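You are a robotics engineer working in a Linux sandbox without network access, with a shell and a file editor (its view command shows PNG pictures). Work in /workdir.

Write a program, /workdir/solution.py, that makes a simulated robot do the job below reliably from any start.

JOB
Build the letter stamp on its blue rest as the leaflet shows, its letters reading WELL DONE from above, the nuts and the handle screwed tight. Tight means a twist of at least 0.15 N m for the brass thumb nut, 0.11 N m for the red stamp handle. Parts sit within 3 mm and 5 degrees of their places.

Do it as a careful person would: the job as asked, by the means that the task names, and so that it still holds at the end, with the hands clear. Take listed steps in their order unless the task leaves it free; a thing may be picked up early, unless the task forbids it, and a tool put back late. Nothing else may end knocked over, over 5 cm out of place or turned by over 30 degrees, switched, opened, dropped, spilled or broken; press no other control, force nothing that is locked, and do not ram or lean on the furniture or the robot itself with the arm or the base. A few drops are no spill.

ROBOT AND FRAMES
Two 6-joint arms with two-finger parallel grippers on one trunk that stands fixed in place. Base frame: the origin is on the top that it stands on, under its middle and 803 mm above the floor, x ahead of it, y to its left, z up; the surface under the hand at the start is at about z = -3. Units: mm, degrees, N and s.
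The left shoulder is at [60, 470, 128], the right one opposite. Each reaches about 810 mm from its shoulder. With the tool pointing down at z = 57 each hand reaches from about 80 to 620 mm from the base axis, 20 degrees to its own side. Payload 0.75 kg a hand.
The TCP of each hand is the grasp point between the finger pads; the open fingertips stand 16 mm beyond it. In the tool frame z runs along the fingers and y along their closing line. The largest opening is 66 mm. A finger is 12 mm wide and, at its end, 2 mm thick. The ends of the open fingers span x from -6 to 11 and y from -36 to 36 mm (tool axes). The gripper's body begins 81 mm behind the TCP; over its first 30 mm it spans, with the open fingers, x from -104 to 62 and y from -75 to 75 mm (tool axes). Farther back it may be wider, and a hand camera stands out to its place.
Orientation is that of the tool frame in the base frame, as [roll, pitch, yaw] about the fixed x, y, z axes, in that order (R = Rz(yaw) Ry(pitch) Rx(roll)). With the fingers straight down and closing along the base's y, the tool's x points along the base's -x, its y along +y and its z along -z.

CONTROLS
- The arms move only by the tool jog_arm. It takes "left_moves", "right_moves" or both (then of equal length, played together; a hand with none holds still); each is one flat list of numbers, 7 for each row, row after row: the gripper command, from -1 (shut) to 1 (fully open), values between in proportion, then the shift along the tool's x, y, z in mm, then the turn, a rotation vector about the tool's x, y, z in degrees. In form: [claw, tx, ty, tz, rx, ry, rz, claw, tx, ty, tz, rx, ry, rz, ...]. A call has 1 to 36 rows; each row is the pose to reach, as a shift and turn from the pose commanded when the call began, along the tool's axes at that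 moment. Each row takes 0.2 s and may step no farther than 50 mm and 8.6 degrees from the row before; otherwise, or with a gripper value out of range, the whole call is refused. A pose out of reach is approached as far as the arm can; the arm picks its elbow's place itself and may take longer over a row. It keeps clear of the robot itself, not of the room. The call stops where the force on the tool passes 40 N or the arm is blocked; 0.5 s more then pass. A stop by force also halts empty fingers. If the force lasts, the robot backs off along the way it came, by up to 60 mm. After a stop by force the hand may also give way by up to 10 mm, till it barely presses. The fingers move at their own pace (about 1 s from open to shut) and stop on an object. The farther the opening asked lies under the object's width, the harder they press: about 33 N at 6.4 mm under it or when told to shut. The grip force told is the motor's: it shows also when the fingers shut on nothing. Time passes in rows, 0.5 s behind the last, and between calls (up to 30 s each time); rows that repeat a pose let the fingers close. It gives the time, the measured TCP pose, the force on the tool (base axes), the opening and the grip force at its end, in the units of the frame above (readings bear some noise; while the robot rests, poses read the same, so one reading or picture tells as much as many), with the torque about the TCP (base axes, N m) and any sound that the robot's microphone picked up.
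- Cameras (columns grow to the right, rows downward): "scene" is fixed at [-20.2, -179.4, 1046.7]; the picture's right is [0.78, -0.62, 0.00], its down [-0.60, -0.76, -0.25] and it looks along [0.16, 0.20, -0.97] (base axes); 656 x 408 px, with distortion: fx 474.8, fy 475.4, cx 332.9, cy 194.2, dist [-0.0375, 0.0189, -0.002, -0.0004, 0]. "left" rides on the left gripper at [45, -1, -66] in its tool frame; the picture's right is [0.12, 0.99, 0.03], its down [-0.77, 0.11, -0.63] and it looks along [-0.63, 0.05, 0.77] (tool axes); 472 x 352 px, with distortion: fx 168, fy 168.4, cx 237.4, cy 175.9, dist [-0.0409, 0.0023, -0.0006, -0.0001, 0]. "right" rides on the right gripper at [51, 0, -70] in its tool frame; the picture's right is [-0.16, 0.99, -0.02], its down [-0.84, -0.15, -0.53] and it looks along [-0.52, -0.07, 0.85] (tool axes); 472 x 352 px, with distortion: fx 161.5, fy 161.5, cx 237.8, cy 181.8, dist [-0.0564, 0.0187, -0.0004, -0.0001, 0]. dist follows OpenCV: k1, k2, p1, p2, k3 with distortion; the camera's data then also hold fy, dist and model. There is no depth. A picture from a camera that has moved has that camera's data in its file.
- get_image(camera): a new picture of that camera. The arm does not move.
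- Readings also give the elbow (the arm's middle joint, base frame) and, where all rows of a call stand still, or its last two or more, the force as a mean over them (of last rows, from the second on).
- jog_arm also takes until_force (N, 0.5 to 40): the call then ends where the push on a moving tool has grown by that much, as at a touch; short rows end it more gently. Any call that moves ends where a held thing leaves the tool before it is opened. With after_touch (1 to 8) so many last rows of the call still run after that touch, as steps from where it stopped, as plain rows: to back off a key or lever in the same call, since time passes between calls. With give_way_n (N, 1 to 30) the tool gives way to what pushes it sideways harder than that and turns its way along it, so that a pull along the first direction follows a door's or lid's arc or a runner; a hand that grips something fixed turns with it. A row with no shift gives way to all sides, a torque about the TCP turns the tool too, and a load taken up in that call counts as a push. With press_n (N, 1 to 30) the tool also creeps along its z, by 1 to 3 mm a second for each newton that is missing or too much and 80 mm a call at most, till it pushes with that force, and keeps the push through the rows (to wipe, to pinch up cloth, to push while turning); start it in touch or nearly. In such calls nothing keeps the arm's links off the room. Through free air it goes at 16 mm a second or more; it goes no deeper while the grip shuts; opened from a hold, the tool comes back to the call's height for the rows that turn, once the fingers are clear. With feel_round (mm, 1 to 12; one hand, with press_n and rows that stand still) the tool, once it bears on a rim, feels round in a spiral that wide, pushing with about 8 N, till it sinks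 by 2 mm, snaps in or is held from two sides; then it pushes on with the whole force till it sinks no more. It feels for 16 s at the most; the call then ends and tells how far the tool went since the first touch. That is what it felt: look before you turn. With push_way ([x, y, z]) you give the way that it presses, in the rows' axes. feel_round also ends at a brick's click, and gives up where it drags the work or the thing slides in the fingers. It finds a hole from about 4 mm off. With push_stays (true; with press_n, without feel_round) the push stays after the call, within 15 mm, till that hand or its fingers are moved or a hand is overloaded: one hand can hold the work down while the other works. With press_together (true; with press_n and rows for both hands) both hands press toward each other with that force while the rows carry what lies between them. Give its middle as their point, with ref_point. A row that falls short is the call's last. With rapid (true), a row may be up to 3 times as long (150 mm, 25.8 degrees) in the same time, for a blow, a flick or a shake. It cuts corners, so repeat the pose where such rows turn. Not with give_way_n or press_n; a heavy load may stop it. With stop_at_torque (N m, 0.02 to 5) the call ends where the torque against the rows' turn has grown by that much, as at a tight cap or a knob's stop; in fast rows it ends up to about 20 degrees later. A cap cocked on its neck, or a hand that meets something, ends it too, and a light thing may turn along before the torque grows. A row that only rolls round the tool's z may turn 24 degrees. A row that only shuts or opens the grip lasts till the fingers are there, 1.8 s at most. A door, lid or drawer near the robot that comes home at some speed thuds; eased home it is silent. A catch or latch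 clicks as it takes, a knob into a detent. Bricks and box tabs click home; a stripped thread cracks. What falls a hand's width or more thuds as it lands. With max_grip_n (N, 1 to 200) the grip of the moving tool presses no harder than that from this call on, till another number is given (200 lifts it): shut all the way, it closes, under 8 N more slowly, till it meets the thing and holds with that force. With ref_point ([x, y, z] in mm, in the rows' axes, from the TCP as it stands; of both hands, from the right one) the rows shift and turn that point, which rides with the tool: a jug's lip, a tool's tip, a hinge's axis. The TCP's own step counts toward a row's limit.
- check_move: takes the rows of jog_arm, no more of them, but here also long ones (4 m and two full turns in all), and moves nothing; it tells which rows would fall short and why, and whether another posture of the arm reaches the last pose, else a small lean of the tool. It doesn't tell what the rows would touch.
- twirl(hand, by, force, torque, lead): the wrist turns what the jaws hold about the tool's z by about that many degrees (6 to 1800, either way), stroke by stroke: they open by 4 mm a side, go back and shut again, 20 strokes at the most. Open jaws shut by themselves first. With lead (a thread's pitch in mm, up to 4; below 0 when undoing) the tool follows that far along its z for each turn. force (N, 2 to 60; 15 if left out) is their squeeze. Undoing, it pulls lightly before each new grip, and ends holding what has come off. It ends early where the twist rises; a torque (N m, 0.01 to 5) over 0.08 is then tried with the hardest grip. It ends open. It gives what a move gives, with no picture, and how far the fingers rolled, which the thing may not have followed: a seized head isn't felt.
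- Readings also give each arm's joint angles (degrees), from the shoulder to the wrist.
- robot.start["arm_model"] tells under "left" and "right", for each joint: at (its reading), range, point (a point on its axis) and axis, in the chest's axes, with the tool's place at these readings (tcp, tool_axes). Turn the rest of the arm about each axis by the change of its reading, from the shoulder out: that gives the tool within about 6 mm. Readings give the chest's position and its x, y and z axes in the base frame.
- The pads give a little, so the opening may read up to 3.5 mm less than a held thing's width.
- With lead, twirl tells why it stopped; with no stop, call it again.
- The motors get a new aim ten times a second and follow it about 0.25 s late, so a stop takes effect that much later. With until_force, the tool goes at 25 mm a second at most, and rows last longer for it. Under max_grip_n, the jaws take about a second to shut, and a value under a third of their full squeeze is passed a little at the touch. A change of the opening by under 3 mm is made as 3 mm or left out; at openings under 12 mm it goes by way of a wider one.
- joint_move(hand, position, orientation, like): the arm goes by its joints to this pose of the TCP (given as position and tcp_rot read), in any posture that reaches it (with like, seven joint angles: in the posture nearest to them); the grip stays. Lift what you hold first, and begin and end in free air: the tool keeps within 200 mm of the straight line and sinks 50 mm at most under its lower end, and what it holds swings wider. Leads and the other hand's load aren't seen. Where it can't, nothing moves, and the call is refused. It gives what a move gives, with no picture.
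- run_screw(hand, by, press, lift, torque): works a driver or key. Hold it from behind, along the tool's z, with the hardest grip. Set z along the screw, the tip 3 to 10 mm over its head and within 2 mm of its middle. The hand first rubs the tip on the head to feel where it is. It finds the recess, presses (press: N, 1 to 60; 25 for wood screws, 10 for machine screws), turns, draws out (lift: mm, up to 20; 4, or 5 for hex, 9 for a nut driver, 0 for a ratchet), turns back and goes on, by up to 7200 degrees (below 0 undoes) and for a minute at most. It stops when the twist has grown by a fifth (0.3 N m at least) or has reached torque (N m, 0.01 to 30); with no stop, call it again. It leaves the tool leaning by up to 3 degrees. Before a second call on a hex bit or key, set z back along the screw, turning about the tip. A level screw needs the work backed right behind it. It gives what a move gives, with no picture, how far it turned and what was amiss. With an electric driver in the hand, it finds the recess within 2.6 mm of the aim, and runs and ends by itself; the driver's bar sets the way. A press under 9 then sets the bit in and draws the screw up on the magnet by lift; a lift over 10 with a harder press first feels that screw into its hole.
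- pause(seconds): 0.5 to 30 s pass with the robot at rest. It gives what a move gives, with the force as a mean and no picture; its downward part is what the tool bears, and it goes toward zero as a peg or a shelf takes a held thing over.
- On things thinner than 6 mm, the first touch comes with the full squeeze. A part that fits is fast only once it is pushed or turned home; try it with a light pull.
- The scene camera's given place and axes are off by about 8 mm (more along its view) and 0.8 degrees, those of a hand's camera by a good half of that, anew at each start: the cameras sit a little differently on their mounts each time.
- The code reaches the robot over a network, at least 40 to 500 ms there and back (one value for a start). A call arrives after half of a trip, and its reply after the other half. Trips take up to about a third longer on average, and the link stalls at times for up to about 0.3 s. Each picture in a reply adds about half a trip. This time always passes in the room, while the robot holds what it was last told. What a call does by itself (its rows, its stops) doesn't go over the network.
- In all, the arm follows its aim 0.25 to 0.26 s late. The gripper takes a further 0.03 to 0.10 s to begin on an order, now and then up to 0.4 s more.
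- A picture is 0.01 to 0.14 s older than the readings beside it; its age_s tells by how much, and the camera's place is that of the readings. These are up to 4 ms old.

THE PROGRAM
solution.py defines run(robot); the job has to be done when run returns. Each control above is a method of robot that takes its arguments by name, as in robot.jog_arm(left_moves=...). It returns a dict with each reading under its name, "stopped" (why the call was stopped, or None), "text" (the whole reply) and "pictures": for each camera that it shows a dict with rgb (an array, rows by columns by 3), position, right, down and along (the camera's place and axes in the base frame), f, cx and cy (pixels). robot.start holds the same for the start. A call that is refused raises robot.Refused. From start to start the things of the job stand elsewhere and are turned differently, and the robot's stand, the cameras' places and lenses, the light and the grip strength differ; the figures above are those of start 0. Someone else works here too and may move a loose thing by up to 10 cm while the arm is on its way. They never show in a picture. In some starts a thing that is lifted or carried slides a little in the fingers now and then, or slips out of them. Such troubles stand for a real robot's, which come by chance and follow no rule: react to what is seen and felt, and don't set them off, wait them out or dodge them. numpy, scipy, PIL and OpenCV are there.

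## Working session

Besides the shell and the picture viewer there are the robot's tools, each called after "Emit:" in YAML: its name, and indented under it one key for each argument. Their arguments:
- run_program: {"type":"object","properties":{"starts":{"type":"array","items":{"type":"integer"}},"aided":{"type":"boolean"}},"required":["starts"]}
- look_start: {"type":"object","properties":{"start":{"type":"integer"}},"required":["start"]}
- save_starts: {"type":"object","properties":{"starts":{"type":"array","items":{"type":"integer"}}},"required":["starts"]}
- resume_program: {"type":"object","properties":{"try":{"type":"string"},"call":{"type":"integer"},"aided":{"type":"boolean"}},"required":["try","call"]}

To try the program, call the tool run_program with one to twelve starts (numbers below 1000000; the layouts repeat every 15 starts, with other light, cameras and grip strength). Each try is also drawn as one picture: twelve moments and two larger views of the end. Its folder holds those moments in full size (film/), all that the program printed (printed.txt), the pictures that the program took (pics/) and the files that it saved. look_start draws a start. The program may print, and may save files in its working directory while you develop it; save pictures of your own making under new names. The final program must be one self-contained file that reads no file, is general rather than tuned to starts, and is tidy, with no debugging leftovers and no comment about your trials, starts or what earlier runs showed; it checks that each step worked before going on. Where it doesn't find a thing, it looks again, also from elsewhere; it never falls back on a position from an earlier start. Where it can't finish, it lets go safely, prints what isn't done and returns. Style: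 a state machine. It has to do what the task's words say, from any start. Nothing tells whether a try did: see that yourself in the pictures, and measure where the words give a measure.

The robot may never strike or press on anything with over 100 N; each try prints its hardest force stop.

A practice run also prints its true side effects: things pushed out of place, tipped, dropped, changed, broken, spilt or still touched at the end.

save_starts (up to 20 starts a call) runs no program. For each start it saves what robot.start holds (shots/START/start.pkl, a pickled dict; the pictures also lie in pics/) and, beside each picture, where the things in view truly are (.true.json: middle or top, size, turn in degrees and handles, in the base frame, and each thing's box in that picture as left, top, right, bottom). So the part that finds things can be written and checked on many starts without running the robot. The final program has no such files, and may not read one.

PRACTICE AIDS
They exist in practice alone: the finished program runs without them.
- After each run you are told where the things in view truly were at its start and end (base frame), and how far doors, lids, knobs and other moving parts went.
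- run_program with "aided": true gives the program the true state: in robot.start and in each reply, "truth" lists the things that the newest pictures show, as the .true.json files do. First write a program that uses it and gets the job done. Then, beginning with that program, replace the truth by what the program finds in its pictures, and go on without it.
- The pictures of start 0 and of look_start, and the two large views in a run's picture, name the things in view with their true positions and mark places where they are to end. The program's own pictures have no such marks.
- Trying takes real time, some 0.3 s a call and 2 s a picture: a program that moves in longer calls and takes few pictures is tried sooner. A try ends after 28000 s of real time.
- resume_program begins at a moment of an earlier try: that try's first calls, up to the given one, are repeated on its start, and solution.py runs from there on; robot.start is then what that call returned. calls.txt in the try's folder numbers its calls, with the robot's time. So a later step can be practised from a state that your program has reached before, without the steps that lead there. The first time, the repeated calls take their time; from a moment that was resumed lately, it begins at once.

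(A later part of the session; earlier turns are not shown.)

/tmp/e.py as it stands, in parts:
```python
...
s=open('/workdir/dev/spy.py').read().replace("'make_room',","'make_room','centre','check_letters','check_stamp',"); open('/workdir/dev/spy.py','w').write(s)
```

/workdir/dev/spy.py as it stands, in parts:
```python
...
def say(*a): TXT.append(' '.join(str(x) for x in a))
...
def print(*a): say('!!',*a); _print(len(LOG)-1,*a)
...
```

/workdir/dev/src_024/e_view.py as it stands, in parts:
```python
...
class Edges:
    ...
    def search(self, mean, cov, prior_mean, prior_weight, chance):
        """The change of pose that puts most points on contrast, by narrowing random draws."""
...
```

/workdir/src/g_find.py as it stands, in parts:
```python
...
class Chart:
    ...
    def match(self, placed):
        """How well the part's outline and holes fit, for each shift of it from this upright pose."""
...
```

```bash
cd /workdir && f=runs/032_start38/say.txt; n=$(grep -n "^GRASP nut" $f | sed -n 2p | cut -d: -f1); sed -n "$((n-6)),$((n+75))p" $f | cut -c1-175; grep -n "grip yaw\|^SET_DOWN" $f | tr '\n' ';' | cut -c1-900
```

```text
  twist 441 6 j7 -113.5 M 0.31 lag 2.3 w 20.4 F (0 2 -1) (-4.8 -1.8 18.9)
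RELEASE nut t=871 s=0.958
  claw 442 37 37.4 0.1
  go 443 r (165 69 104) err (-0.3 0.5 1.5) 0.1 F (1 4 -1) j7 -114
 look 444 re:213/0.58/0.9 re:213/0.57/0.7 fr:40/0.49/2.0 fr:40/0.50/1.2 pl:127/0.54/5.9m0.4 pl:126/0.55/3.0m0.5 nu:49/0.88/1.1 off (-0.1 0.1 0.1)
SNAP 444
GRASP nut t=874 s=0.958
  grip yaw 108 lean 0 cramped 0
  go 446 r (-6 -196 48) err (0.2 -0.4 -0.6) 0.2 F (-1 1 2) j7 -5
 look 447 nu:58/0.73/1.5
  go 448 r (-5 -195 21) err (0.4 0.9 -0.4) 0.3 F (-0 1 1) j7 -5
 look 449 nu:62/0.60/2.6 nu:64/0.63/2.5
  claw 450 0 21.0 32.7
CARRY nut t=889 s=0.958
  go 451 r (-5 -194 46) err (-0.0 0.6 0.3) 0.3 F (0 1 -2) j7 -5
  go 453 r (205 -37 101) err (1.5 0.6 1.0) 0.3 F (1 0 0) j7 -159
 look 454 nu:52/0.80/3.0 re:202/0.53/2.1 re:202/0.50/0.6 fr:40/0.37/1.5 fr:39/0.40/1.2 pl:104/0.54/3.2 pl:107/0.53/2.1m0.4 MISSING ['frame'] hand (-3.8 0.1 -19.2) 0.0 off (-0.
SEAT nut t=900 s=0.958
  go 455 r (204 -38 72) err (-0.4 -0.8 1.2) 0.3 F (-0 0 0) j7 -158
 look 456 nu:50/0.76/1.5 re:213/0.54/1.2 re:214/0.47/1.1 fr:24/0.45/0.9 fr:24/0.45/0.2 pl:166/0.57/2.4 pl:166/0.58/1.4 hand (-3.8 0.1 -19.2) 0.0 off (0.1 -0.6 15.5)
  go 457 r (204 -37 69) err (-0.0 0.3 1.5) 0.3 F (-0 2 2) j7 -158
  go 458 r (205 -37 64) err (0.7 0.1 3.6) 0.5 F (1 -1 13) j7 -158
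 look 459 nu:48/0.73/1.5 re:219/0.52/0.8 re:215/0.47/0.9 fr:64/0.45/1.7 fr:25/0.44/2.3 pl:172/0.64/1.8 MISSING ['frame'] hand (-3.8 0.0 -19.1) 0.0 off (0.1 0.1 7.0)
  twist 461 326 j7 167.6 M 0.00 lag 0.3 w 21.0 F (-0 1 2) (-0.8 -3.7 24.6)
 look 462 nu:50/0.51/3.2m0.6 nu:50/0.54/0.9m0.6 re:95/0.54/1.1 re:97/0.53/0.5 fr:68/0.79/3.8 fr:82/0.82/1.0 pl:137/0.73/6.0 pl:137/0.73/3.1 hand (-3.7 0.2 -18.5) 0.1 off (-0.4
  twist 464 -325 j7 -157.1 M -0.02 lag -0.3 w 21.0 F (2 5 -1) (-1.1 -2.4 25.6)
  go 465 r (204 -37 70) err (0.6 0.1 -0.3) 0.2 F (-2 -4 -1) j7 -158
 look 466 nu:49/0.74/1.6 re:212/0.49/1.2 re:214/0.39/1.3 fr:35/0.22/2.7 fr:43/0.53/1.5 pl:169/0.33/4.0 pl:166/0.58/3.5 hand (-3.7 0.1 -18.5) 0.0 off (-2.0 2.8 14.0)
  go 467 r (202 -40 67) err (0.3 0.2 -0.2) 0.3 F (2 4 -1) j7 -158
  go 468 r (202 -40 64) err (0.1 -0.2 4.7) 0.3 F (-1 -3 8) j7 -158
 look 469 nu:52/0.74/1.6 re:219/0.47/1.5 re:222/0.45/0.6 fr:42/0.60/0.7 pl:170/0.59/1.4m0.2 pl:170/0.59/1.2m0.2 hand (-3.7 0.1 -18.4) 0.1 off (0.2 0.1 8.0)
  go 470 r (201 -41 70) err (-0.3 -1.4 -0.2) 0.4 F (0 0 -4) j7 -158
 look 471 nu:51/0.78/1.4 re:220/0.51/1.6 re:221/0.47/0.8 fr:51/0.51/0.9 pl:179/0.58/1.6m0.2 pl:178/0.59/0.9m0.2 hand (-3.7 0.1 -18.4) 0.1 off (1.3 -1.1 14.1)
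  go 472 r (202 -39 68) err (0.6 1.2 1.7) 0.6 F (0 -0 1) j7 -157
  go 473 r (202 -40 67) err (0.3 0.1 0.4) 0.1 F (-0 -3 -0) j7 -157
  go 474 r (202 -39 64) err (0.5 1.0 4.6) 0.4 F (0 -1 12) j7 -157
 look 475 nu:51/0.70/1.6 re:219/0.47/0.8 re:219/0.44/0.5 fr:46/0.58/0.6 pl:168/0.59/0.8 pl:168/0.59/0.6 hand (-3.7 0.1 -18.3) 0.1 off (-0.6 0.4 8.0)
  go 476 r (201 -41 70) err (-1.2 -1.0 -0.2) 0.2 F (0 1 -3) j7 -157
 look 477 nu:52/0.79/1.7 re:220/0.50/0.8 re:220/0.47/0.6 fr:52/0.49/1.2 pl:178/0.61/0.8m0.2 pl:178/0.61/0.7m0.2 hand (-3.7 0.1 -18.3) 0.2 off (0.8 -0.7 14.0)
  go 478 r (203 -40 67) err (0.8 0.1 0.8) 0.2 F (-2 -4 -0) j7 -157
  go 479 r (203 -41 65) err (0.4 -1.1 -1.6) 0.2 F (1 3 0) j7 -157
  go 480 r (203 -41 64) err (0.4 -1.1 -1.1) 0.2 F (-1 -4 0) j7 -157
  go 481 r (203 -41 64) err (0.6 -0.4 4.9) 0.2 F (0 -3 9) j7 -157
 look 482 nu:52/0.76/1.6 re:214/0.50/0.9 re:214/0.47/0.5 fr:47/0.52/1.5 pl:171/0.63/1.7m0.6 hand (-3.7 0.0 -18.2) 0.2 off (1.4 0.9 8.1)
  go 483 r (202 -38 72) err (1.1 0.4 1.6) 0.1 F (-0 -1 -3) j7 -157
 look 484 nu:51/0.72/1.0 re:219/0.50/1.6 re:219/0.48/0.4 fr:43/0.58/0.3 pl:175/0.61/1.6m0.2 pl:175/0.61/1.0m0.2 hand (-3.7 0.0 -18.2) 0.2 off (-0.8 0.8 15.7)
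  go 485 r (201 -39 67) err (0.4 -0.3 0.3) 0.1 F (1 1 3) j7 -157
  go 486 r (201 -38 64) err (0.5 0.9 4.8) 0.5 F (0 -1 12) j7 -157
 look 487 nu:52/0.72/1.6 re:219/0.53/1.3 re:222/0.48/0.4 fr:39/0.55/0.4 pl:169/0.60/0.8 pl:169/0.60/0.5 hand (-3.7 0.0 -18.2) 0.2 off (-1.7 0.7 8.1)
  go 488 r (201 -40 70) err (-0.4 0.1 0.5) 0.2 F (0 1 -1) j7 -157
 look 489 nu:53/0.75/1.9 re:220/0.49/1.8 re:219/0.46/1.3 fr:49/0.48/0.4 pl:177/0.59/1.6m0.1 pl:177/0.59/0.8m0.1 hand (-3.7 0.0 -18.1) 0.3 off (0.3 -1.0 14.5)
  go 490 r (201 -41 65) err (0.0 -0.3 -1.2) 0.2 F (1 0 2) j7 -156
  go 491 r (202 -40 64) err (0.4 0.9 4.9) 0.6 F (-0 -1 13) j7 -156
 look 492 nu:52/0.75/1.5 re:219/0.45/0.6 re:220/0.41/1.0 fr:36/0.52/0.7 pl:170/0.59/1.1m0.3 pl:170/0.60/0.8m0.3 MISSING ['rest'] hand (-3.7 0.0 -18.1) 0.3 off (-0.2 -0.3 8.3)
  go 493 r (203 -39 69) err (0.4 0.0 -0.6) 0.2 F (-1 -5 -1) j7 -157
 look 494 nu:51/0.72/1.0 re:218/0.49/0.9 re:213/0.43/0.7 fr:43/0.58/1.9 pl:172/0.62/1.3m0.4 pl:172/0.61/0.6m0.4 hand (-3.7 -0.0 -18.1) 0.3 off (-0.2 1.2 13.8)
  go 495 r (203 -40 65) err (0.2 -0.9 -1.0) 0.3 F (-1 -2 -0) j7 -156
  go 496 r (203 -38 66) err (-0.1 0.3 0.3) 0.2 F (-1 -3 -0) j7 -157
  go 497 r (203 -38 64) err (-0.1 0.9 4.8) 0.3 F (0 -2 11) j7 -156
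 look 498 nu:53/0.66/1.2 re:218/0.49/1.0 re:217/0.41/0.8 fr:47/0.51/0.9 pl:170/0.60/1.6 pl:170/0.60/1.1 hand (-3.7 -0.0 -18.0) 0.4 off (-1.2 1.4 8.5)
  go 499 r (201 -40 70) err (0.5 -0.3 -0.1) 0.1 F (-0 1 -2) j7 -156
 look 500 nu:53/0.75/1.5 re:220/0.50/1.2 re:220/0.45/0.5 fr:42/0.55/1.4 pl:177/0.58/1.4m0.1 pl:177/0.59/0.7m0.1 hand (-3.7 -0.0 -18.0) 0.4 off (-0.1 -1.1 14.1)
  go 501 r (200 -40 66) err (-0.4 -0.7 -0.1) 0.2 F (1 0 1) j7 -156
  go 502 r (200 -40 65) err (-0.4 -1.0 -0.6) 0.3 F (-2 -4 -0) j7 -156
  go 503 r (201 -39 66) err (0.2 0.5 0.9) 0.3 F (-1 -2 1) j7 -156
  go 504 r (201 -38 64) err (0.2 0.9 5.1) 0.5 F (-2 -3 8) j7 -156
 look 505 nu:53/0.70/1.6 re:219/0.48/1.4 re:219/0.45/0.9 fr:39/0.52/0.8 pl:169/0.60/1.1m0.1 pl:169/0.60/0.8m0.1 hand (-3.7 -0.0 -18.0) 0.5 off (-1.7 -0.7 8.3)
  go 506 r (202 -39 71) err (-0.6 1.4 1.0) 0.1 F (1 2 -3) j7 -156
 look 507 nu:53/0.72/1.5 re:218/0.50/2.0 re:213/0.44/1.0 fr:44/0.56/0.5 pl:175/0.61/1.6m0.3 pl:175/0.61/0.7m0.3 hand (-3.7 -0.0 -18.0) 0.5 off (0.0 0.6 15.2)
  go 508 r (203 -41 67) err (0.3 -0.3 0.6) 0.3 F (0 1 1) j7 -156
  go 509 r (203 -40 64) err (0.5 0.6 4.9) 0.6 F (-0 -1 10) j7 -156
 look 510 nu:53/0.68/1.1 re:211/0.48/0.4 re:212/0.45/0.9 fr:43/0.53/0.5 pl:169/0.61/0.9 pl:169/0.62/0.6 hand (-3.7 -0.0 -18.0) 0.5 off (0.8 1.3 8.3)
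  go 511 r (202 -39 68) err (-0.2 -1.3 -2.0) 0.2 F (-2 -3 -0) j7 -156
 look 512 nu:53/0.72/0.8 re:218/0.50/1.8 re:220/0.46/0.7 fr:42/0.56/1.1 pl:173/0.59/1.5m0.2 pl:173/0.59/0.5m0.2 hand (-3.7 -0.1 -18.0) 0.5 off (-0.5 -0.2 12.3)
  go 513 r (202 -37 67) err (0.1 0.9 0.8) 0.3 F (-1 -3 1) j7 -156
  go 514 r (202 -40 64) err (-0.3 -1.4 -1.5) 0.5 F (-1 -3 -1) j7 -156
  go 515 r (202 -37 66) err (0.2 1.0 0.6) 0.2 F (-0 -0 -3) j7 -156
  go 516 r (202 -37 64) err (0.3 1.3 5.0) 0.5 F (-0 -2 14) j7 -156
 look 517 nu:53/0.71/1.8 re:218/0.49/0.8 re:218/0.47/0.8 fr:43/0.59/0.5 pl:170/0.58/0.9 pl:170/0.57/0.8 hand (-3.7 -0.0 -18.0) 0.6 off (-2.3 1.3 8.3)
  go 518 r (201 -40 70) err (0.3 0.3 -0.1) 0.0 F (0 4 -2) j7 -156
 look 519 nu:53/0.71/1.5 re:220/0.45/0.6 re:220/0.42/0.7 fr:44/0.53/1.6 pl:177/0.60/0.6m0.2 pl:177/0.59/0.5m0.2 hand (-3.7 -0.1 -18.0) 0.6 off (0.2 -1.1 14.4)
  go 520 r (201 -42 65) err (0.5 -1.2 -0.8) 0.3 F (-1 -1 0) j7 -156
67:  grip yaw 180 lean 0 cramped 0;102:  grip yaw 0 lean 0 cramped 0;134:  grip yaw -90 lean 0 cramped 0;140:SET_DOWN letter E t=221 s=0.959;156:  grip yaw 0 lean 0 cramped 0;189:  grip yaw 0 lean 0 cramped 0;221:  grip yaw 0 lean 7 cramped 0;253:  grip yaw 0 lean 0 cramped 0;286:  grip yaw 0 lean 0 cramped 0;322:  grip yaw -90 lean 7 cramped 0;328:SET_DOWN letter N t=483 s=0.957;344:  grip yaw 0 lean 0 cramped 0;377:  grip yaw 0 lean 0 cramped 0;408:  grip yaw 180 lean 0 cramped 0;435:  grip yaw 108 lean 0 cramped 0;543:  grip yaw 108 lean 0 cramped 0;710:SET_DOWN nut t=1102 s=0.958;
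```

```bash
cd /workdir && f=runs/032_start34/say.txt; n=$(grep -n "^GRASP nut" $f | sed -n 1p | cut -d: -f1); sed -n "$((n-2)),$((n+62))p" $f | cut -c1-175
```

```text
 look 361 re:208/0.60/2.1 re:217/0.61/2.8 fr:31/0.58/1.4 fr:31/0.58/1.9 pl:165/0.78/1.6 off (-0.3 0.6 -0.1)
SNAP 361
GRASP nut t=671 s=0.983
  grip yaw 108 lean 0 cramped 0
  go 362 r (27 -312 46) err (-0.7 0.3 0.5) 0.2 F (0 1 1) j7 -1
 look 363 nu:55/0.74/2.1
  go 364 r (28 -311 19) err (0.1 1.0 -0.1) 0.5 F (-0 1 2) j7 0
 look 365 nu:56/0.74/2.1
  claw 366 0 21.0 33.6
CARRY nut t=683 s=0.983
  go 367 r (29 -312 44) err (-0.0 -1.2 -0.1) 0.0 F (0 -0 -4) j7 -0
  go 369 r (204 51 99) err (-1.2 0.4 1.1) 0.1 F (0 1 2) j7 -152
 look 370 nu:44/0.75/2.3 re:214/0.62/4.2 re:214/0.62/0.5 fr:41/0.61/3.1 fr:48/0.70/1.7 pl:75/0.80/4.0 pl:75/0.81/2.0 hand (-3.8 0.1 -20.2) 0.1 off (1.5 -0.3 43.6)
SEAT nut t=693 s=0.984
  go 371 r (204 52 70) err (-0.2 -0.2 0.0) 0.2 F (-0 1 2) j7 -144
 look 372 nu:43/0.69/1.8 re:207/0.49/2.9 re:204/0.50/0.9 fr:36/0.48/3.4 fr:48/0.56/0.5 pl:70/0.61/3.0 pl:84/0.67/1.1 hand (-3.9 0.1 -20.1) 0.1 off (0.7 -0.8 14.3)
  go 373 r (205 51 66) err (-0.5 -0.8 -0.9) 0.2 F (0 1 0) j7 -144
  go 374 r (206 51 66) err (0.1 -0.8 0.0) 0.2 F (-2 -6 0) j7 -144
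  go 375 r (206 52 66) err (0.4 0.3 0.3) 0.1 F (-1 -4 1) j7 -144
  go 376 r (206 53 62) err (0.5 1.0 3.4) 0.3 F (-0 1 10) j7 -144
 look 377 nu:43/0.63/1.8 re:209/0.52/1.1 re:207/0.52/0.4 fr:44/0.54/0.9 fr:40/0.54/0.4 pl:78/0.62/0.8 hand (-3.9 0.1 -20.2) 0.2 off (-0.7 0.5 6.5)
  twist 379 312 j7 167.5 M 0.04 lag 0.5 w 20.6 F (-1 1 4) (-1.2 -3.9 25.3)
 look 380 nu:45/0.34/3.6m0.3 nu:39/0.61/4.2 re:140/0.58/2.1 re:138/0.59/0.9 fr:41/0.55/1.1 fr:43/0.58/1.6 pl:117/0.43/2.2m0.2 pl:116/0.43/0.8m0.1 MISSING ['plate'] hand (-4.4 
  claw 381 37 36.8 0.1
SCREW nut t=716 s=0.985
  claw 382 37 36.8 0.1
!! nut: row 1 steps farther than a row can; nothing moved
RECOVER nut t=717 s=0.985
  claw 383 37 36.8 0.0
  go 384 r (208 52 108) err (-0.3 -0.1 -0.0) 0.1 F (0 2 -2) j7 167
SNAP 384
SCREW nut t=721 s=0.985
  claw 385 37 36.8 0.0
  go 388 r (207 54 79) err (0.2 0.8 1.7) 0.2 F (-0 -1 1) j7 -154
 look 389 re:205/0.54/2.7 re:206/0.54/1.3 fr:30/0.67/1.2 pl:127/0.55/2.5 pl:127/0.55/1.7 nu:64/0.74/3.0 off (0.6 -0.2 5.7)
  go 390 r (206 53 60) err (0.5 -0.1 0.6) 0.3 F (-0 1 1) j7 -154
  claw 391 0 21.3 12.2
  twist 393 322 j7 167.6 M 0.00 lag 0.4 w 21.3 F (2 5 3) (-0.2 -3.4 22.6)
SCREW nut t=748 s=0.985
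  claw 394 37 37.4 0.0
  twist 397 -322 j7 -153.8 M -0.01 lag -0.0 w 37.4 F (0 3 1) (0.1 -2.6 22.8)
 look 398 re:144/0.51/1.2 re:143/0.51/0.8 fr:32/0.59/1.1 fr:30/0.61/1.0 pl:115/0.54/2.5 pl:115/0.54/1.5 nu:56/0.69/4.0 nu:56/0.70/2.6 off (0.9 -0.2 4.9)
  go 399 r (205 55 61) err (-1.0 1.7 1.5) 0.4 F (-1 1 1) j7 -154
  go 400 r (205 51 55) err (-0.8 -2.4 -4.0) 0.4 F (-1 -3 -1) j7 -154
  go 401 r (205 53 59) err (-0.2 0.3 -0.3) 0.2 F (-2 -7 -1) j7 -154
  claw 402 0 21.3 11.3
  twist 404 322 j7 167.4 M -0.01 lag 0.6 w 21.3 F (2 6 2) (-0.0 -3.4 21.8)
SCREW nut t=767 s=0.985
  claw 405 37 37.4 0.0
  twist 408 -322 j7 -154.1 M 0.00 lag -0.2 w 37.4 F (1 5 -0) (0.9 -3.0 22.1)
 look 409 re:142/0.52/1.1 re:142/0.52/0.8 fr:39/0.50/1.4 fr:38/0.49/1.4 pl:114/0.56/1.3m0.5 pl:114/0.56/0.7m0.5 nu:56/0.71/3.3 off (0.8 -0.0 4.0)
  go 410 r (206 54 58) err (0.5 0.5 -0.3) 0.3 F (-1 -1 -3) j7 -154
  claw 411 0 21.3 12.8
  twist 413 322 j7 167.7 M 0.06 lag 0.4 w 21.3 F (2 8 1) (-0.1 -2.7 21.4)
SCREW nut t=783 s=0.985
  claw 414 37 37.4 0.0
  twist 416 -322 j7 -154.1 M -0.01 lag -0.1 w 37.4 F (1 -1 0) (0.4 -2.7 22.8)
 look 417 re:146/0.52/1.5 re:146/0.52/1.2 fr:38/0.52/1.2 fr:35/0.54/1.0 pl:114/0.53/2.0m0.4 pl:114/0.53/1.1m0.5 nu:56/0.71/3.7 nu:56/0.70/2.3 off (0.9 -0.1 3.2)
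  go 418 r (206 54 59) err (0.0 0.3 1.2) 0.4 F (2 7 0) j7 -155
  claw 419 0 21.3 11.5
  twist 421 323 j7 167.5 M 0.03 lag 0.5 w 21.3 F (1 6 2) (-0.2 -3.5 21.8)
SCREW nut t=798 s=0.985
  claw 422 37 37.4 0.1
  twist 424 -322 j7 -154.1 M 0.02 lag -0.3 w 37.4 F (1 4 -1) (0.3 -3.5 22.2)
 look 425 re:146/0.54/1.1 re:146/0.53/0.8 fr:41/0.49/1.2 fr:44/0.52/1.1 pl:115/0.55/1.1 pl:115/0.55/0.7 nu:56/0.68/4.0 nu:56/0.69/2.6 off (0.8 -0.3 2.2)
```

```bash
cd /workdir && cat dev/show.py; OMP_NUM_THREADS=1 python dev/show.py 032_start38 459 462 466 477; grep "look 462" runs/032_start38/say.txt
```

```text
import sys,pickle,cv2,glob,numpy as np
# show.py run cols zoom idx...   (idx with suffix r: raw; zoom<0: crop around the fingertips)
d=sorted(glob.glob(f'/workdir/runs/{sys.argv[1]}*'))[0]
L=pickle.load(open(d+'/log.pkl','rb')); F=pickle.load(open(d+'/fits.pkl','rb')); cols=int(sys.argv[2]); z=abs(float(sys.argv[3])); ims=[]
for t in sys.argv[4:]:
    i=int(t.rstrip('r')); n,k,r=L[i]; p=r['pictures'][k['camera']]; a=cv2.imdecode(p['rgb'],1)[...,::-1].astype(float)
    im=cv2.resize((255*np.clip(a/np.percentile(a,99.5),0,1)**.8).astype(np.uint8),None,fx=z,fy=z,interpolation=cv2.INTER_CUBIC)
    if t[-1]!='r':
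        for _,_,P,W in {f[1]:f for f in F if f[0]==i}.values():
            for u,w in zip(P.astype(float),W): cv2.circle(im,tuple(int(x) for x in np.rint((u+.5)*z-.5)),int(z>1.9),(0,255,0) if w>.3 else (255,0,255),-1)
    if float(sys.argv[3])<0: im=im[int(70*z):int(230*z),int(156*z):int(316*z)].copy()
    else: im=im[:int(250*z)].copy()
    cv2.putText(im,t,(4,14),0,.5,(255,255,255),1); ims.append(im)
while len(ims)%cols: ims.append(np.zeros_like(ims[0]))
cv2.imwrite('/workdir/v/a.png',np.vstack([np.hstack(ims[i:i+cols]) for i in range(0,len(ims),cols)]))
 look 462 nu:50/0.51/3.2m0.6 nu:50/0.54/0.9m0.6 re:95/0.54/1.1 re:97/0.53/0.5 fr:68/0.79/3.8 fr:82/0.82/1.0 pl:137/0.73/6.0 pl:137/0.73/3.1 hand (-3.7 0.2 -18.5) 0.1 off (-0.4 1.8 6.5)Traceback (most recent call last):
  File "/workdir/dev/show.py", line 7, in <module>
    im=cv2.resize((255*np.clip(a/np.percentile(a,99.5),0,1)**.8).astype(np.uint8),None,fx=z,fy=z,interpolation=cv2.INTER_CUBIC)
cv2.error: OpenCV(4.12.0) /io/opencv/modules/core/src/alloc.cpp:73: error: (-4:Insufficient memory) Failed to allocate 106387319808 bytes in function 'OutOfMemoryError'
```

View /workdir/v/a.png

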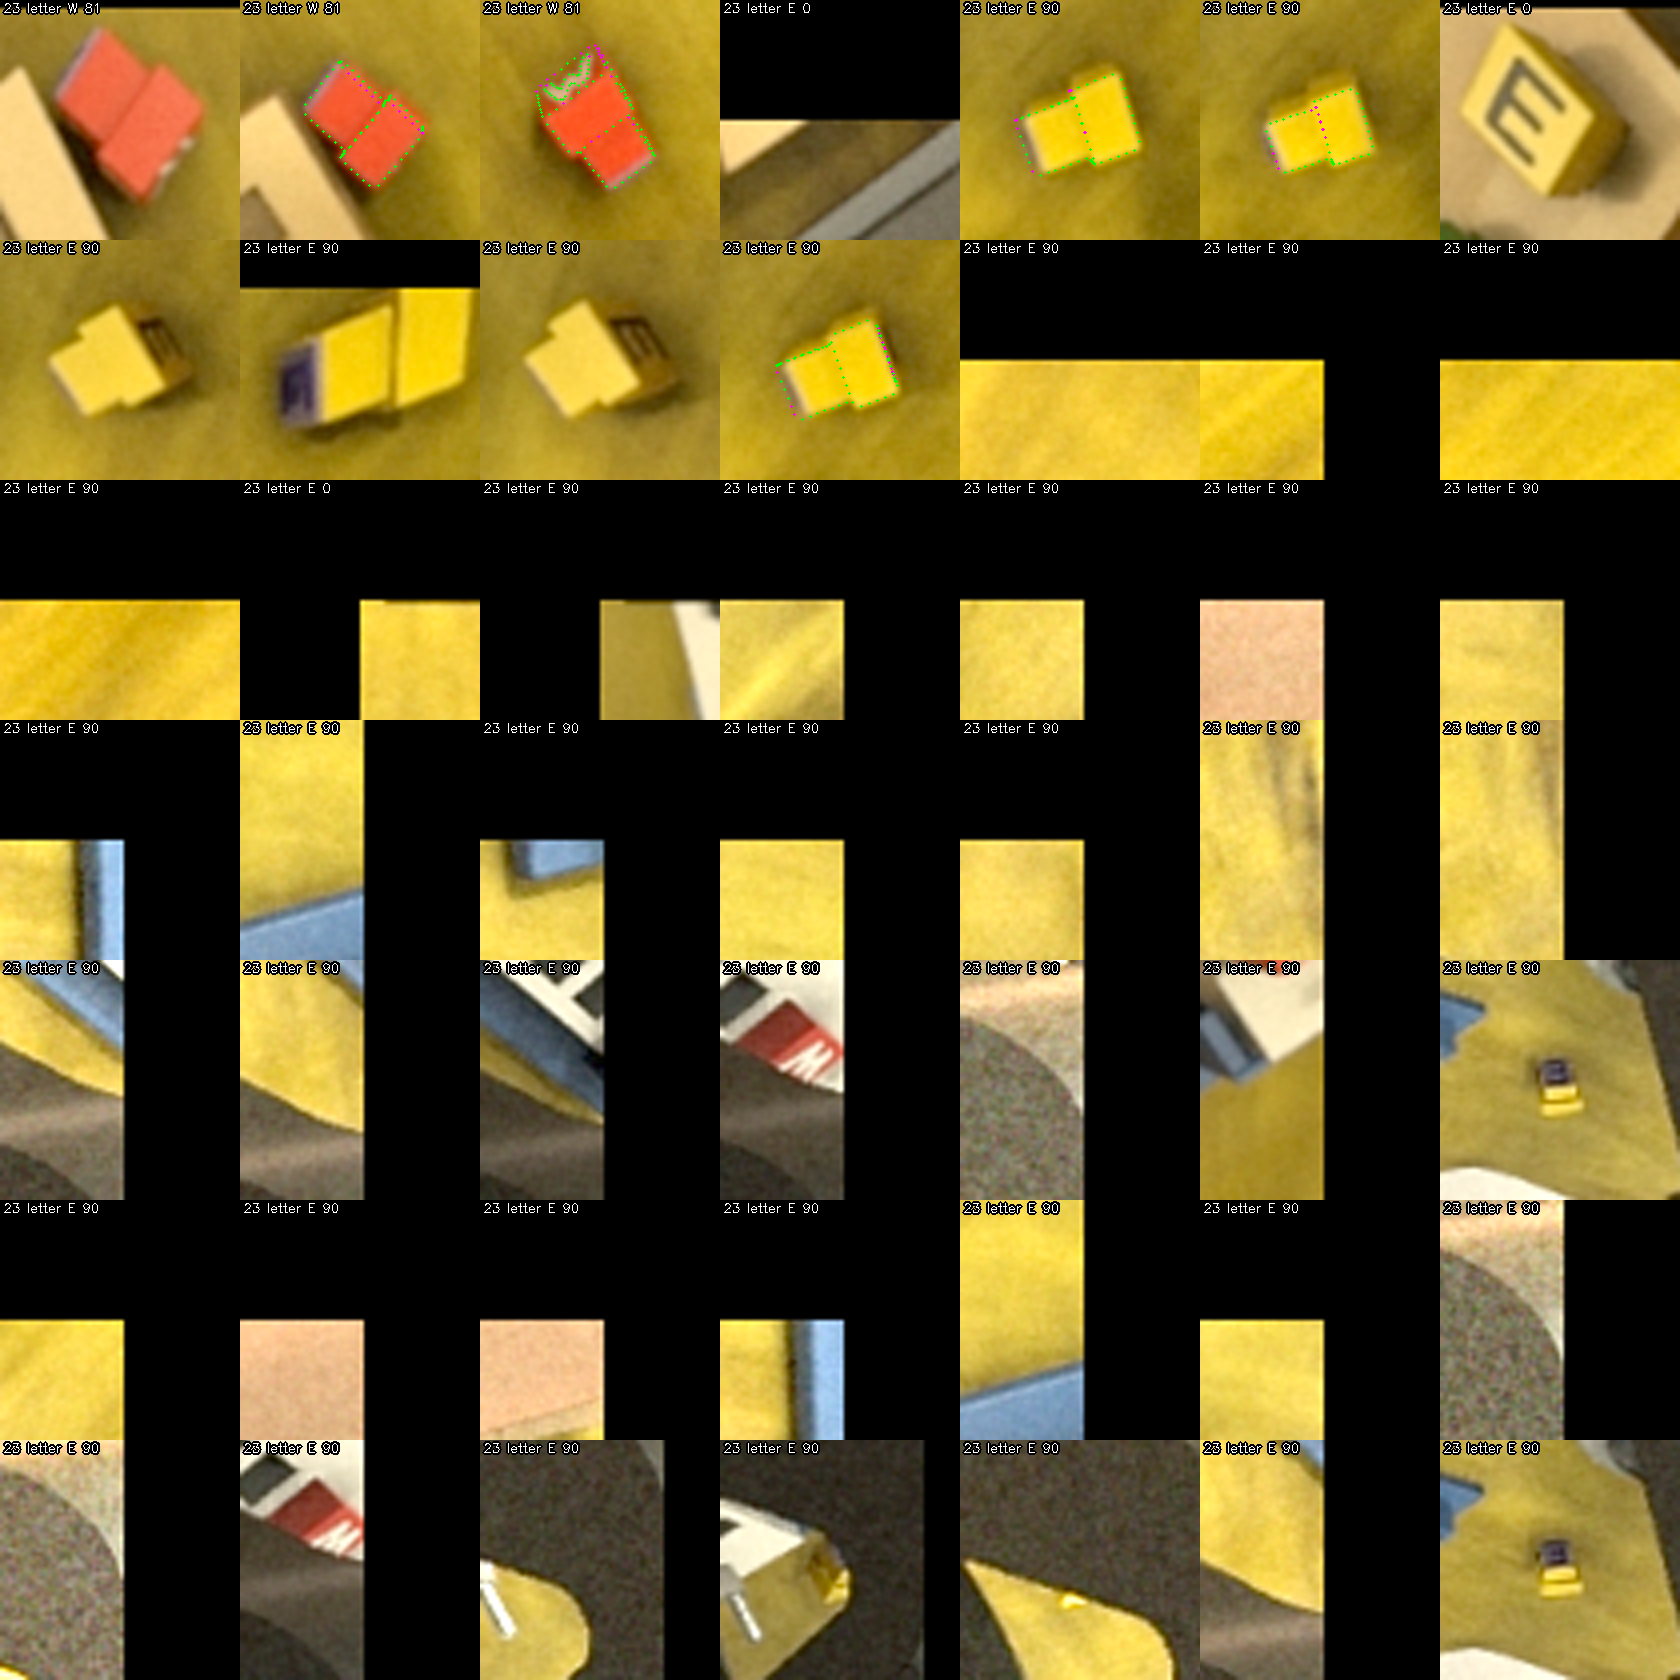

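```bash
cd /workdir && OMP_NUM_THREADS=1 python dev/show.py 032_start38 2 2 459 462 466 477
```

```text
(no output)
```

View /workdir/v/a.png

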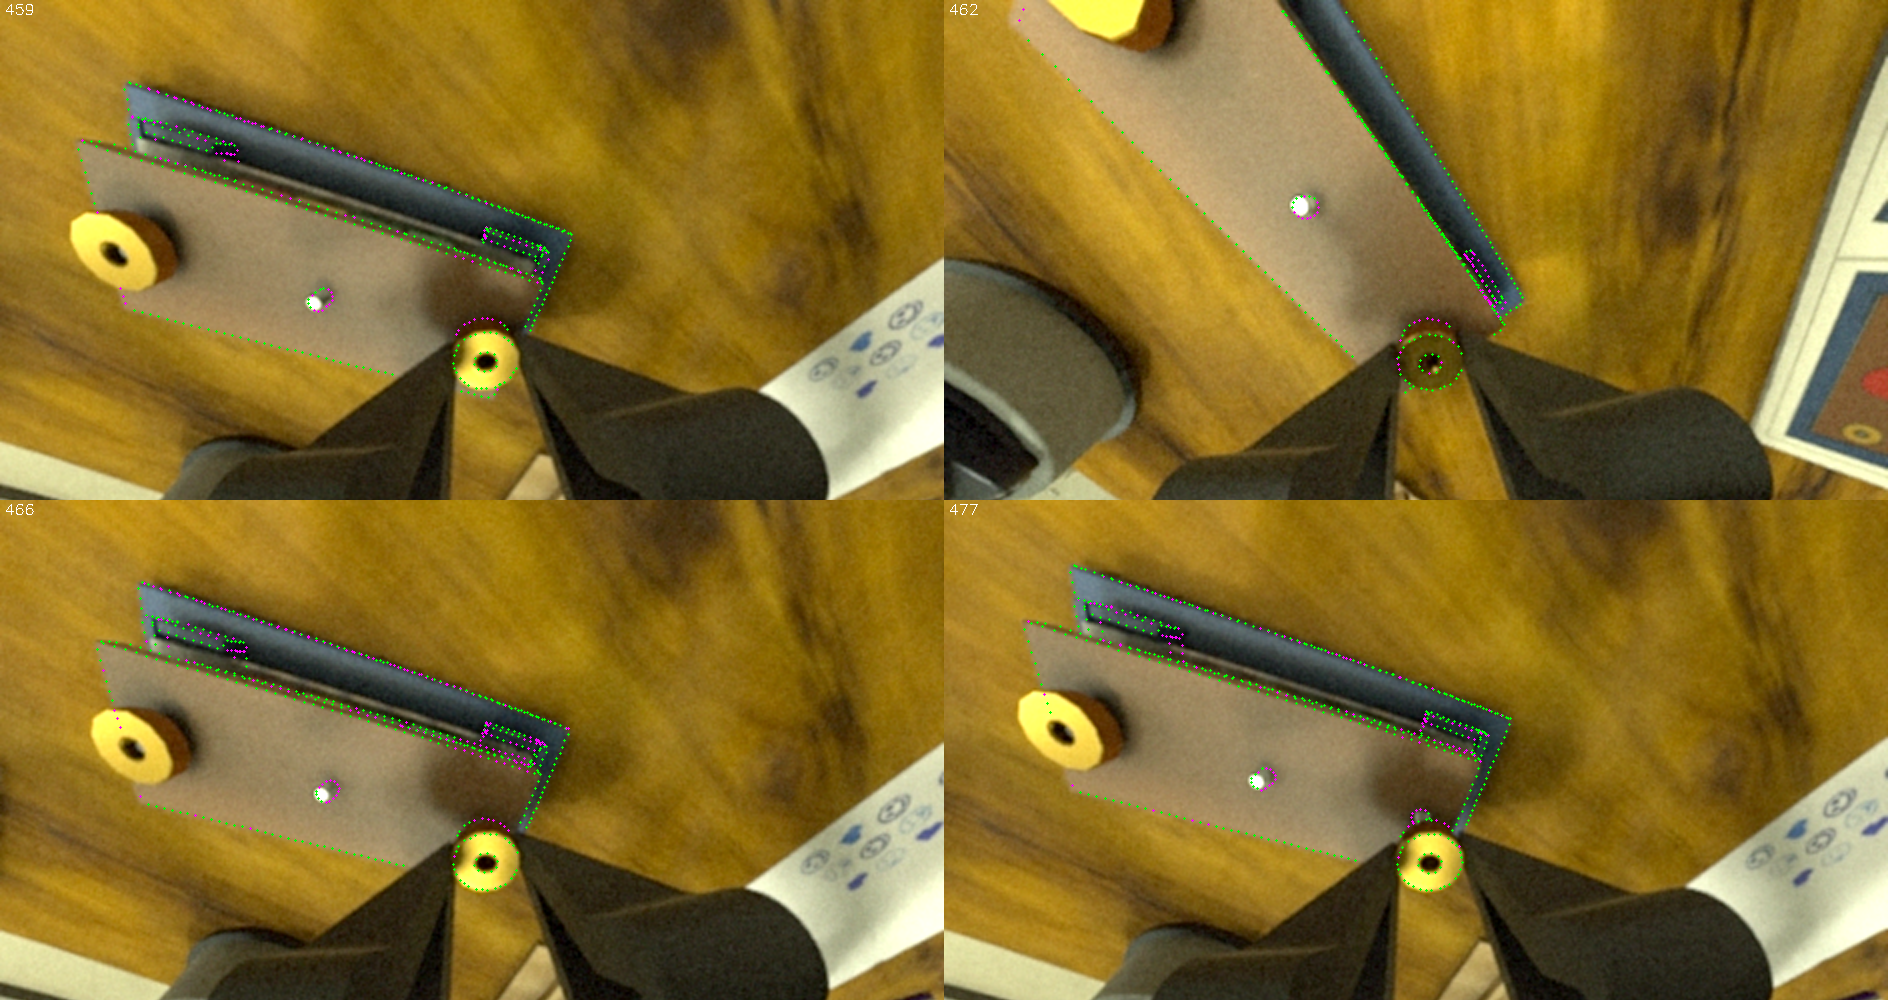

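```bash
cd /workdir && f=runs/032_start34/say.txt; a=$(grep -n "look 6[0-9]" $f | head -1 | cut -d: -f1); sed -n "$((a-1)),$((a+50))p" $f | cut -c1-165 | grep -v "^  go\|^SNAP\|claw"; echo ......;  a=$(grep -n "# 499" $f | head -1 | cut -d: -f1); sed -n "$((a-10)),$((a+48))p" $f | cut -c1-190| grep -v "^SNAP\|claw"
```

```text
 look 60 fr:292/0.90/1.3
 look 62 fr:281/0.77/2.1
CARRY frame t=126 s=0.986
 look 66 fr:268/0.82/1.5 re:145/0.30/3.1 re:158/0.26/3.4 MISSING ['rest'] hand (-30.2 -0.1 -18.4) 0.1
!! frame: the rest is no longer where it stood
RECOVER frame t=134 s=0.988
FIND rest
 look 69 | guess 0.62@203,-12 0.25@213,27 0.21@235,113
 look 71 | guess 0.61@205,-8 0.15@179,-34 re:447/0.72/1.9
 look 73
 look 74 re:356/0.69/1.8
FOUND rest (195.2 -7.3 -8.1) -101 tilt 0
CARRY frame t=140 s=0.987
 look 78 fr:268/0.83/0.9 re:145/0.59/4.6 re:145/0.59/4.3 hand (-30.3 -0.2 -17.8) 0.2
SEAT frame t=166 s=0.981
 look 81 fr:268/0.82/0.5 re:81/0.17/1.8 re:81/0.42/1.8 MISSING ['rest'] hand (-30.3 -0.2 -17.8) 0.2 off (0.5 0.2 13.1)
 look 84 fr:268/0.83/1.3 re:96/0.32/2.1 re:92/0.39/1.3 MISSING ['rest'] hand (-30.3 -0.2 -17.9) 0.3 off (-0.5 0.7 4.6)
 look 86 fr:268/0.82/0.8 re:79/0.15/1.4 re:75/0.43/3.3 MISSING ['rest'] hand (-30.3 -0.2 -17.9) 0.4 off (0.3 0.4 11.4)
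 look 89 fr:268/0.83/0.5 re:99/0.35/3.1 re:96/0.56/5.5 hand (-30.4 -0.2 -17.2) 0.4 off (-2.5 3.2 1.5)
PUSH_HOME frame t=177 s=0.971
 look 91 fr:269/0.83/0.4 re:96/0.59/2.7 re:96/0.60/1.3 hand (-30.4 -0.2 -17.1) 0.4 off (-2.4 3.1 1.3)
RELEASE frame t=179 s=0.971
 look 94 re:239/0.43/4.5 re:230/0.52/4.4 fr:298/0.82/8.5 fr:298/0.82/7.9 MISSING ['frame'] off (0.0 0.0 0.0)
!! frame: it did not stay in its place
RECOVER frame t=182 s=0.968
FIND frame
......
 look 488 nu:45/0.82/1.9 re:139/0.56/3.8 re:139/0.56/3.3 fr:50/0.74/4.5 fr:50/0.76/0.8 pl:108/0.67/5.1m0.6 pl:109/0.66/1.2m0.4 hand (-4.2 0.1 -19.2) 0.0 off (0.2 0.2 42.7)
SEAT nut t=944 s=0.985
  go 489 r (184 -59 70) err (0.2 -0.2 0.5) 0.4 F (-0 0 2) j7 -151
 look 490 nu:46/0.69/1.5 re:71/0.47/1.8 re:71/0.47/0.5 fr:32/0.83/1.2 pl:85/0.69/1.2 hand (-4.2 0.1 -19.2) 0.1 off (-0.1 -0.1 14.7)
  go 491 r (183 -59 66) err (-0.9 0.2 0.3) 0.2 F (-0 0 2) j7 -151
  go 492 r (184 -59 65) err (0.3 -0.3 -0.5) 0.1 F (-1 -1 -0) j7 -152
  go 493 r (185 -58 62) err (0.6 1.4 3.4) 0.5 F (0 -2 12) j7 -151
 look 494 nu:44/0.68/1.9 re:71/0.41/1.0 re:79/0.38/1.8 fr:31/0.82/0.3 pl:84/0.66/1.2 MISSING ['rest'] hand (-4.3 0.1 -19.2) 0.1 off (-1.7 0.4 7.0)
  twist 496 319 j7 167.6 M 0.03 lag 0.1 w 21.0 F (-0 4 3) (1.3 -1.7 26.5)
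 look 497 nu:46/0.60/1.5m0.6 nu:46/0.60/0.9m0.6 re:86/0.63/2.1 pl:67/0.66/2.1 hand (-4.3 0.0 -18.9) 0.2 off (-3.5 1.5 7.0)
   # 499 {'stopped': 'stopped in row 7 (right hand): the held thing left the tool; the commanded pose '}
!! nut: stopped in row 7 (right hand): the held thing left the tool; the commanded pose is now the measured one
RECOVER nut t=968 s=0.986
  go 501 r (179 -49 106) err (1.9 -1.2 -1.9) 0.3 F (-0 1 -2) j7 -78
FIND nut
  go 502 r (191 -38 129) err (1.7 -0.4 -1.3) 0.2 F (-0 -0 1) j7 25
 look 503 | guess 0.52@191,-59 0.14@202,-65 0.13@179,-159
  go 504 r (200 -48 96) err (-0.9 -0.5 0.9) 0.4 F (0 -0 3) j7 24
 look 505 | guess 0.51@191,-57 0.17@202,-65 0.11@203,-58 nu:41/0.59/2.7
  go 506 r (186 -46 96) err (-0.2 -0.0 0.6) 0.1 F (1 4 -0) j7 -29
 look 507 off (3.5 4.7 4.8)
 look 508 nu:47/0.72/1.5 off (4.1 4.5 7.2)
FOUND nut (190.1 -60.9 43.1) 1 tilt 0
GRASP nut t=985 s=0.986
  grip yaw 72 lean 0 cramped 0
  go 509 r (191 -58 89) err (0.1 -0.2 1.4) 0.4 F (0 0 1) j7 2
 look 510 nu:52/0.53/3.1m0.6 nu:51/0.52/2.5m0.5 off (4.3 4.5 7.6)
  go 511 r (191 -59 62) err (-0.2 -0.4 -1.4) 0.2 F (-0 0 1) j7 1
 look 512 nu:63/0.46/2.2 nu:56/0.49/1.2 off (4.1 4.4 7.1)
CARRY nut t=996 s=0.986
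  go 514 r (190 -59 84) err (-0.6 -0.4 -2.8) 0.6 F (-0 2 -4) j7 1
  go 516 r (185 -58 98) err (0.2 0.1 0.5) 0.1 F (0 0 0) j7 -156
 look 517 nu:47/0.30/3.8m0.3 nu:45/0.39/2.3m0.2 re:142/0.24/3.5 re:136/0.48/1.5 fr:51/0.14/1.0 fr:84/0.30/4.8m0.0 pl:110/0.34/6.0m0.1 pl:109/0.36/2.6m0.1 MISSING ['nut', 'frame', 'plate'] ha
SEAT nut t=1008 s=0.986
  go 518 r (190 -54 73) err (2.5 1.5 4.0) 1.0 F (1 2 6) j7 -159
 look 519 nu:44/0.66/1.9 re:77/0.41/0.7 re:79/0.44/1.2 fr:24/0.08/1.2 fr:75/0.35/4.5m0.1 pl:83/0.14/2.5 pl:84/0.37/3.7 MISSING ['rest', 'frame', 'plate'] hand (-2.2 -0.1 -18.7) 0.1 off (-2.2
  go 520 r (190 -53 70) err (2.7 2.3 4.5) 1.1 F (2 0 7) j7 -159
  go 521 r (189 -54 70) err (1.7 1.6 4.7) 0.7 F (1 -1 7) j7 -159
  go 522 r (189 -54 70) err (1.7 2.0 4.9) 0.9 F (0 3 8) j7 -159
  go 523 r (190 -51 67) err (2.3 4.6 9.2) 1.7 F (1 3 14) j7 -159
 look 524 nu:44/0.68/2.6 re:75/0.34/1.2 re:78/0.37/1.8 fr:34/0.07/0.5 fr:68/0.39/4.3m0.1 pl:86/0.40/5.0 pl:84/0.42/2.8 MISSING ['rest', 'frame', 'plate'] hand (-2.3 -0.0 -18.8) 0.0 off (-5.6
  go 525 r (188 -57 69) err (0.2 -1.4 -0.5) 0.2 F (0 1 -3) j7 -160
 look 526 nu:44/0.72/1.9 re:71/0.38/0.9 re:72/0.42/1.1 pl:82/0.39/4.5m0.0 pl:83/0.39/3.0m0.1 MISSING ['rest', 'plate'] hand (-2.2 -0.0 -18.7) 0.1 off (1.3 0.2 13.9)
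  go 527 r (188 -56 68) err (0.4 -0.3 2.7) 0.2 F (1 -2 5) j7 -160
  go 528 r (189 -53 66) err (1.4 2.5 7.7) 1.1 F (0 0 11) j7 -160
 look 529 nu:44/0.70/3.0 re:73/0.36/1.0 re:74/0.42/1.1 fr:32/0.14/1.5 fr:63/0.38/4.1m0.1 pl:79/0.41/4.5 pl:79/0.42/3.6 MISSING ['rest', 'frame', 'plate'] hand (-2.3 0.0 -18.6) 0.2 off (-3.3 
  go 530 r (187 -56 68) err (-0.3 -0.8 -1.3) 0.1 F (0 2 -5) j7 -159
 look 531 nu:43/0.70/2.2 re:71/0.39/1.1 re:72/0.42/1.2 pl:79/0.37/2.9 pl:77/0.36/2.5 MISSING ['rest', 'plate'] hand (-2.3 0.0 -18.4) 0.3 off (0.7 -0.8 13.3)
  go 532 r (187 -55 68) err (-0.3 0.2 2.3) 0.3 F (-0 -1 4) j7 -159
  go 533 r (188 -53 65) err (1.5 2.9 7.6) 1.2 F (-1 2 11) j7 -159
 look 534 nu:44/0.69/3.0 re:73/0.39/0.4 re:75/0.47/1.2 pl:85/0.38/3.4 pl:85/0.38/2.6 MISSING ['plate'] hand (-2.3 -0.0 -18.3) 0.4 off (-7.9 0.5 11.1)
  go 535 r (186 -61 67) err (-1.0 0.1 -1.5) 0.3 F (1 4 -3) j7 -160
 look 536 nu:44/0.69/2.4 re:73/0.42/1.3 re:73/0.42/0.2 pl:77/0.40/4.2 pl:79/0.41/2.3 MISSING ['rest', 'plate'] hand (-2.3 -0.0 -18.2) 0.5 off (0.2 -0.4 12.7)
  go 537 r (187 -60 67) err (-0.7 0.6 1.9) 0.2 F (1 1 7) j7 -160
  go 538 r (187 -60 67) err (-0.5 0.9 2.0) 0.3 F (0 1 7) j7 -160
  go 539 r (187 -60 67) err (-0.5 1.1 2.5) 0.4 F (0 2 8) j7 -160
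```

```bash
cd /workdir && cat > dev/thr.py <<'E'
import re,glob,sys
for f in sorted(sum((glob.glob('/workdir/runs/%s*/say.txt'%p) for p in sys.argv[1:]),[])):
    out='';on=False
    for l in open(f):
        if re.match(r'SEAT (nut|handle)',l): on=True; out+='\n  '+l.split()[1]+' '+l.split()[-1]
        elif re.match(r'[A-Z!]',l): on=False
        elif on:
            m=re.search(r'off \((\S+) (\S+) (\S+)\)',l)
            if m and float(m[3])<10.5: out+=' %s(%.1f)'%(m[3],(float(m[1])**2+float(m[2])**2)**.5)
            if 'twist' in l: out+=' >' if float(l.split()[2])>0 else ' <'
    if out: print(f.split('/')[-2],'\n'.join(x[:200] for x in out.split('\n')))
E
python dev/thr.py 01 02 03
```

```text
017_start3 
  nut s=1.021 6.9(0.4) 6.8(0.5)
  nut s=1.021 8.0(2.1) 4.3(3.7)
  handle s=1.023 8.6(1.5) 7.7(2.1) 3.8(1.3)
021_start14 
  nut s=0.981 8.2(4.6) 5.4(2.4) > 3.5(1.9)
022_start14 
  nut s=0.981 8.0(4.9) 4.7(1.2) > 3.6(1.8)
023_start14 
  nut s=0.981 8.3(4.7) 6.2(1.2) > 5.2(0.4)
  nut s=0.981 7.5(5.1) 4.1(3.8) > 1.9(3.7)
  handle s=0.981 7.5(5.2) 5.7(1.1) > 2.0(2.0)
024_start20 
  nut s=1.038 5.1(1.9) > 4.5(1.7)
  nut s=1.039 6.4(0.6) > 5.8(0.1)
  handle s=1.040 3.3(1.8) > 0.8(0.5)
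024_start21 
  nut s=0.972 6.6(0.8) > 3.2(3.1)
  nut s=0.972 5.3(1.1) > 3.7(1.1)
  handle s=0.972 3.6(0.4) > 1.4(0.2)
024_start22 
  nut s=0.962 4.2(0.3) > 3.6(0.6)
  nut s=0.962 3.3(1.7) > 1.4(2.1)
  handle s=0.963 3.6(0.5) > 1.8(0.4)
032_start29 
  nut s=0.982 8.3(1.0) 7.7(2.4) > 4.9(9.0)
  nut s=0.982 7.5(0.3) > 6.8(3.8) < 7.4(0.5) > 6.8(5.1) < 7.2(0.7) > 6.7(3.5) < 6.9(1.9)
032_start34 
  nut s=0.984 6.5(0.9) > 3.6(1.3)
  nut s=0.985 7.0(1.7) > 7.0(3.8)
  nut s=0.986
  nut s=0.986
032_start38 
  nut s=0.958 6.8(0.5) > 6.4(0.1) < 7.1(0.8) > 6.1(0.6)
  nut s=0.958 7.0(0.1) > 6.5(1.8) < 8.0(0.2) 8.0(0.7) 8.1(1.7) 8.1(1.8) 8.3(0.4) 8.5(1.8) 8.3(1.8) 8.3(1.5) 8.3(2.6) 8.4(0.8) 8.3(2.1)
  nut s=0.958 8.3(1.0) 8.2(1.4) 8.3(0.8) 8.5(2.1) 8.3(2.5) 8.4(0.3) 8.4(1.9) 8.6(1.1) 9.3(1.1) 8.5(3.9) 8.7(1.4) 8.0(1.0)
```

```bash
cd /workdir && OMP_NUM_THREADS=1 python dev/show.py 032_start34 2 2 71 74 78 81 89 94; cat dev/tr.py; python dev/tr.py 032_start34 "stamp rest" 60 520 | head -30
```

```text
import sys,glob,pickle
# tr.py run names from to
L=pickle.load(open(sorted(glob.glob(f'/workdir/runs/{sys.argv[1]}*'))[0]+'/log.pkl','rb')); N=sys.argv[2].split(','); last=None
for i in range(int(sys.argv[3]),min(int(sys.argv[4])+1,len(L))):
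    if L[i][0]=='get_image':
        s=' '.join('%s(%d %d %d)/%d/%d'%(t['name'].split()[-1][0] if 'block' not in t['name'] else t['name'][:3],*t['centre'],t['yaw'],t['tilt']) for t in L[i][2]['truth'] if 'yaw' in t and any(n in t['name'] for n in N))
        if s!=last: print(i,s)
        last=s
60 r(202 -4 1)/-100/0
380 r(202 -3 1)/-100/0
503 r(202 -5 1)/-98/0
```

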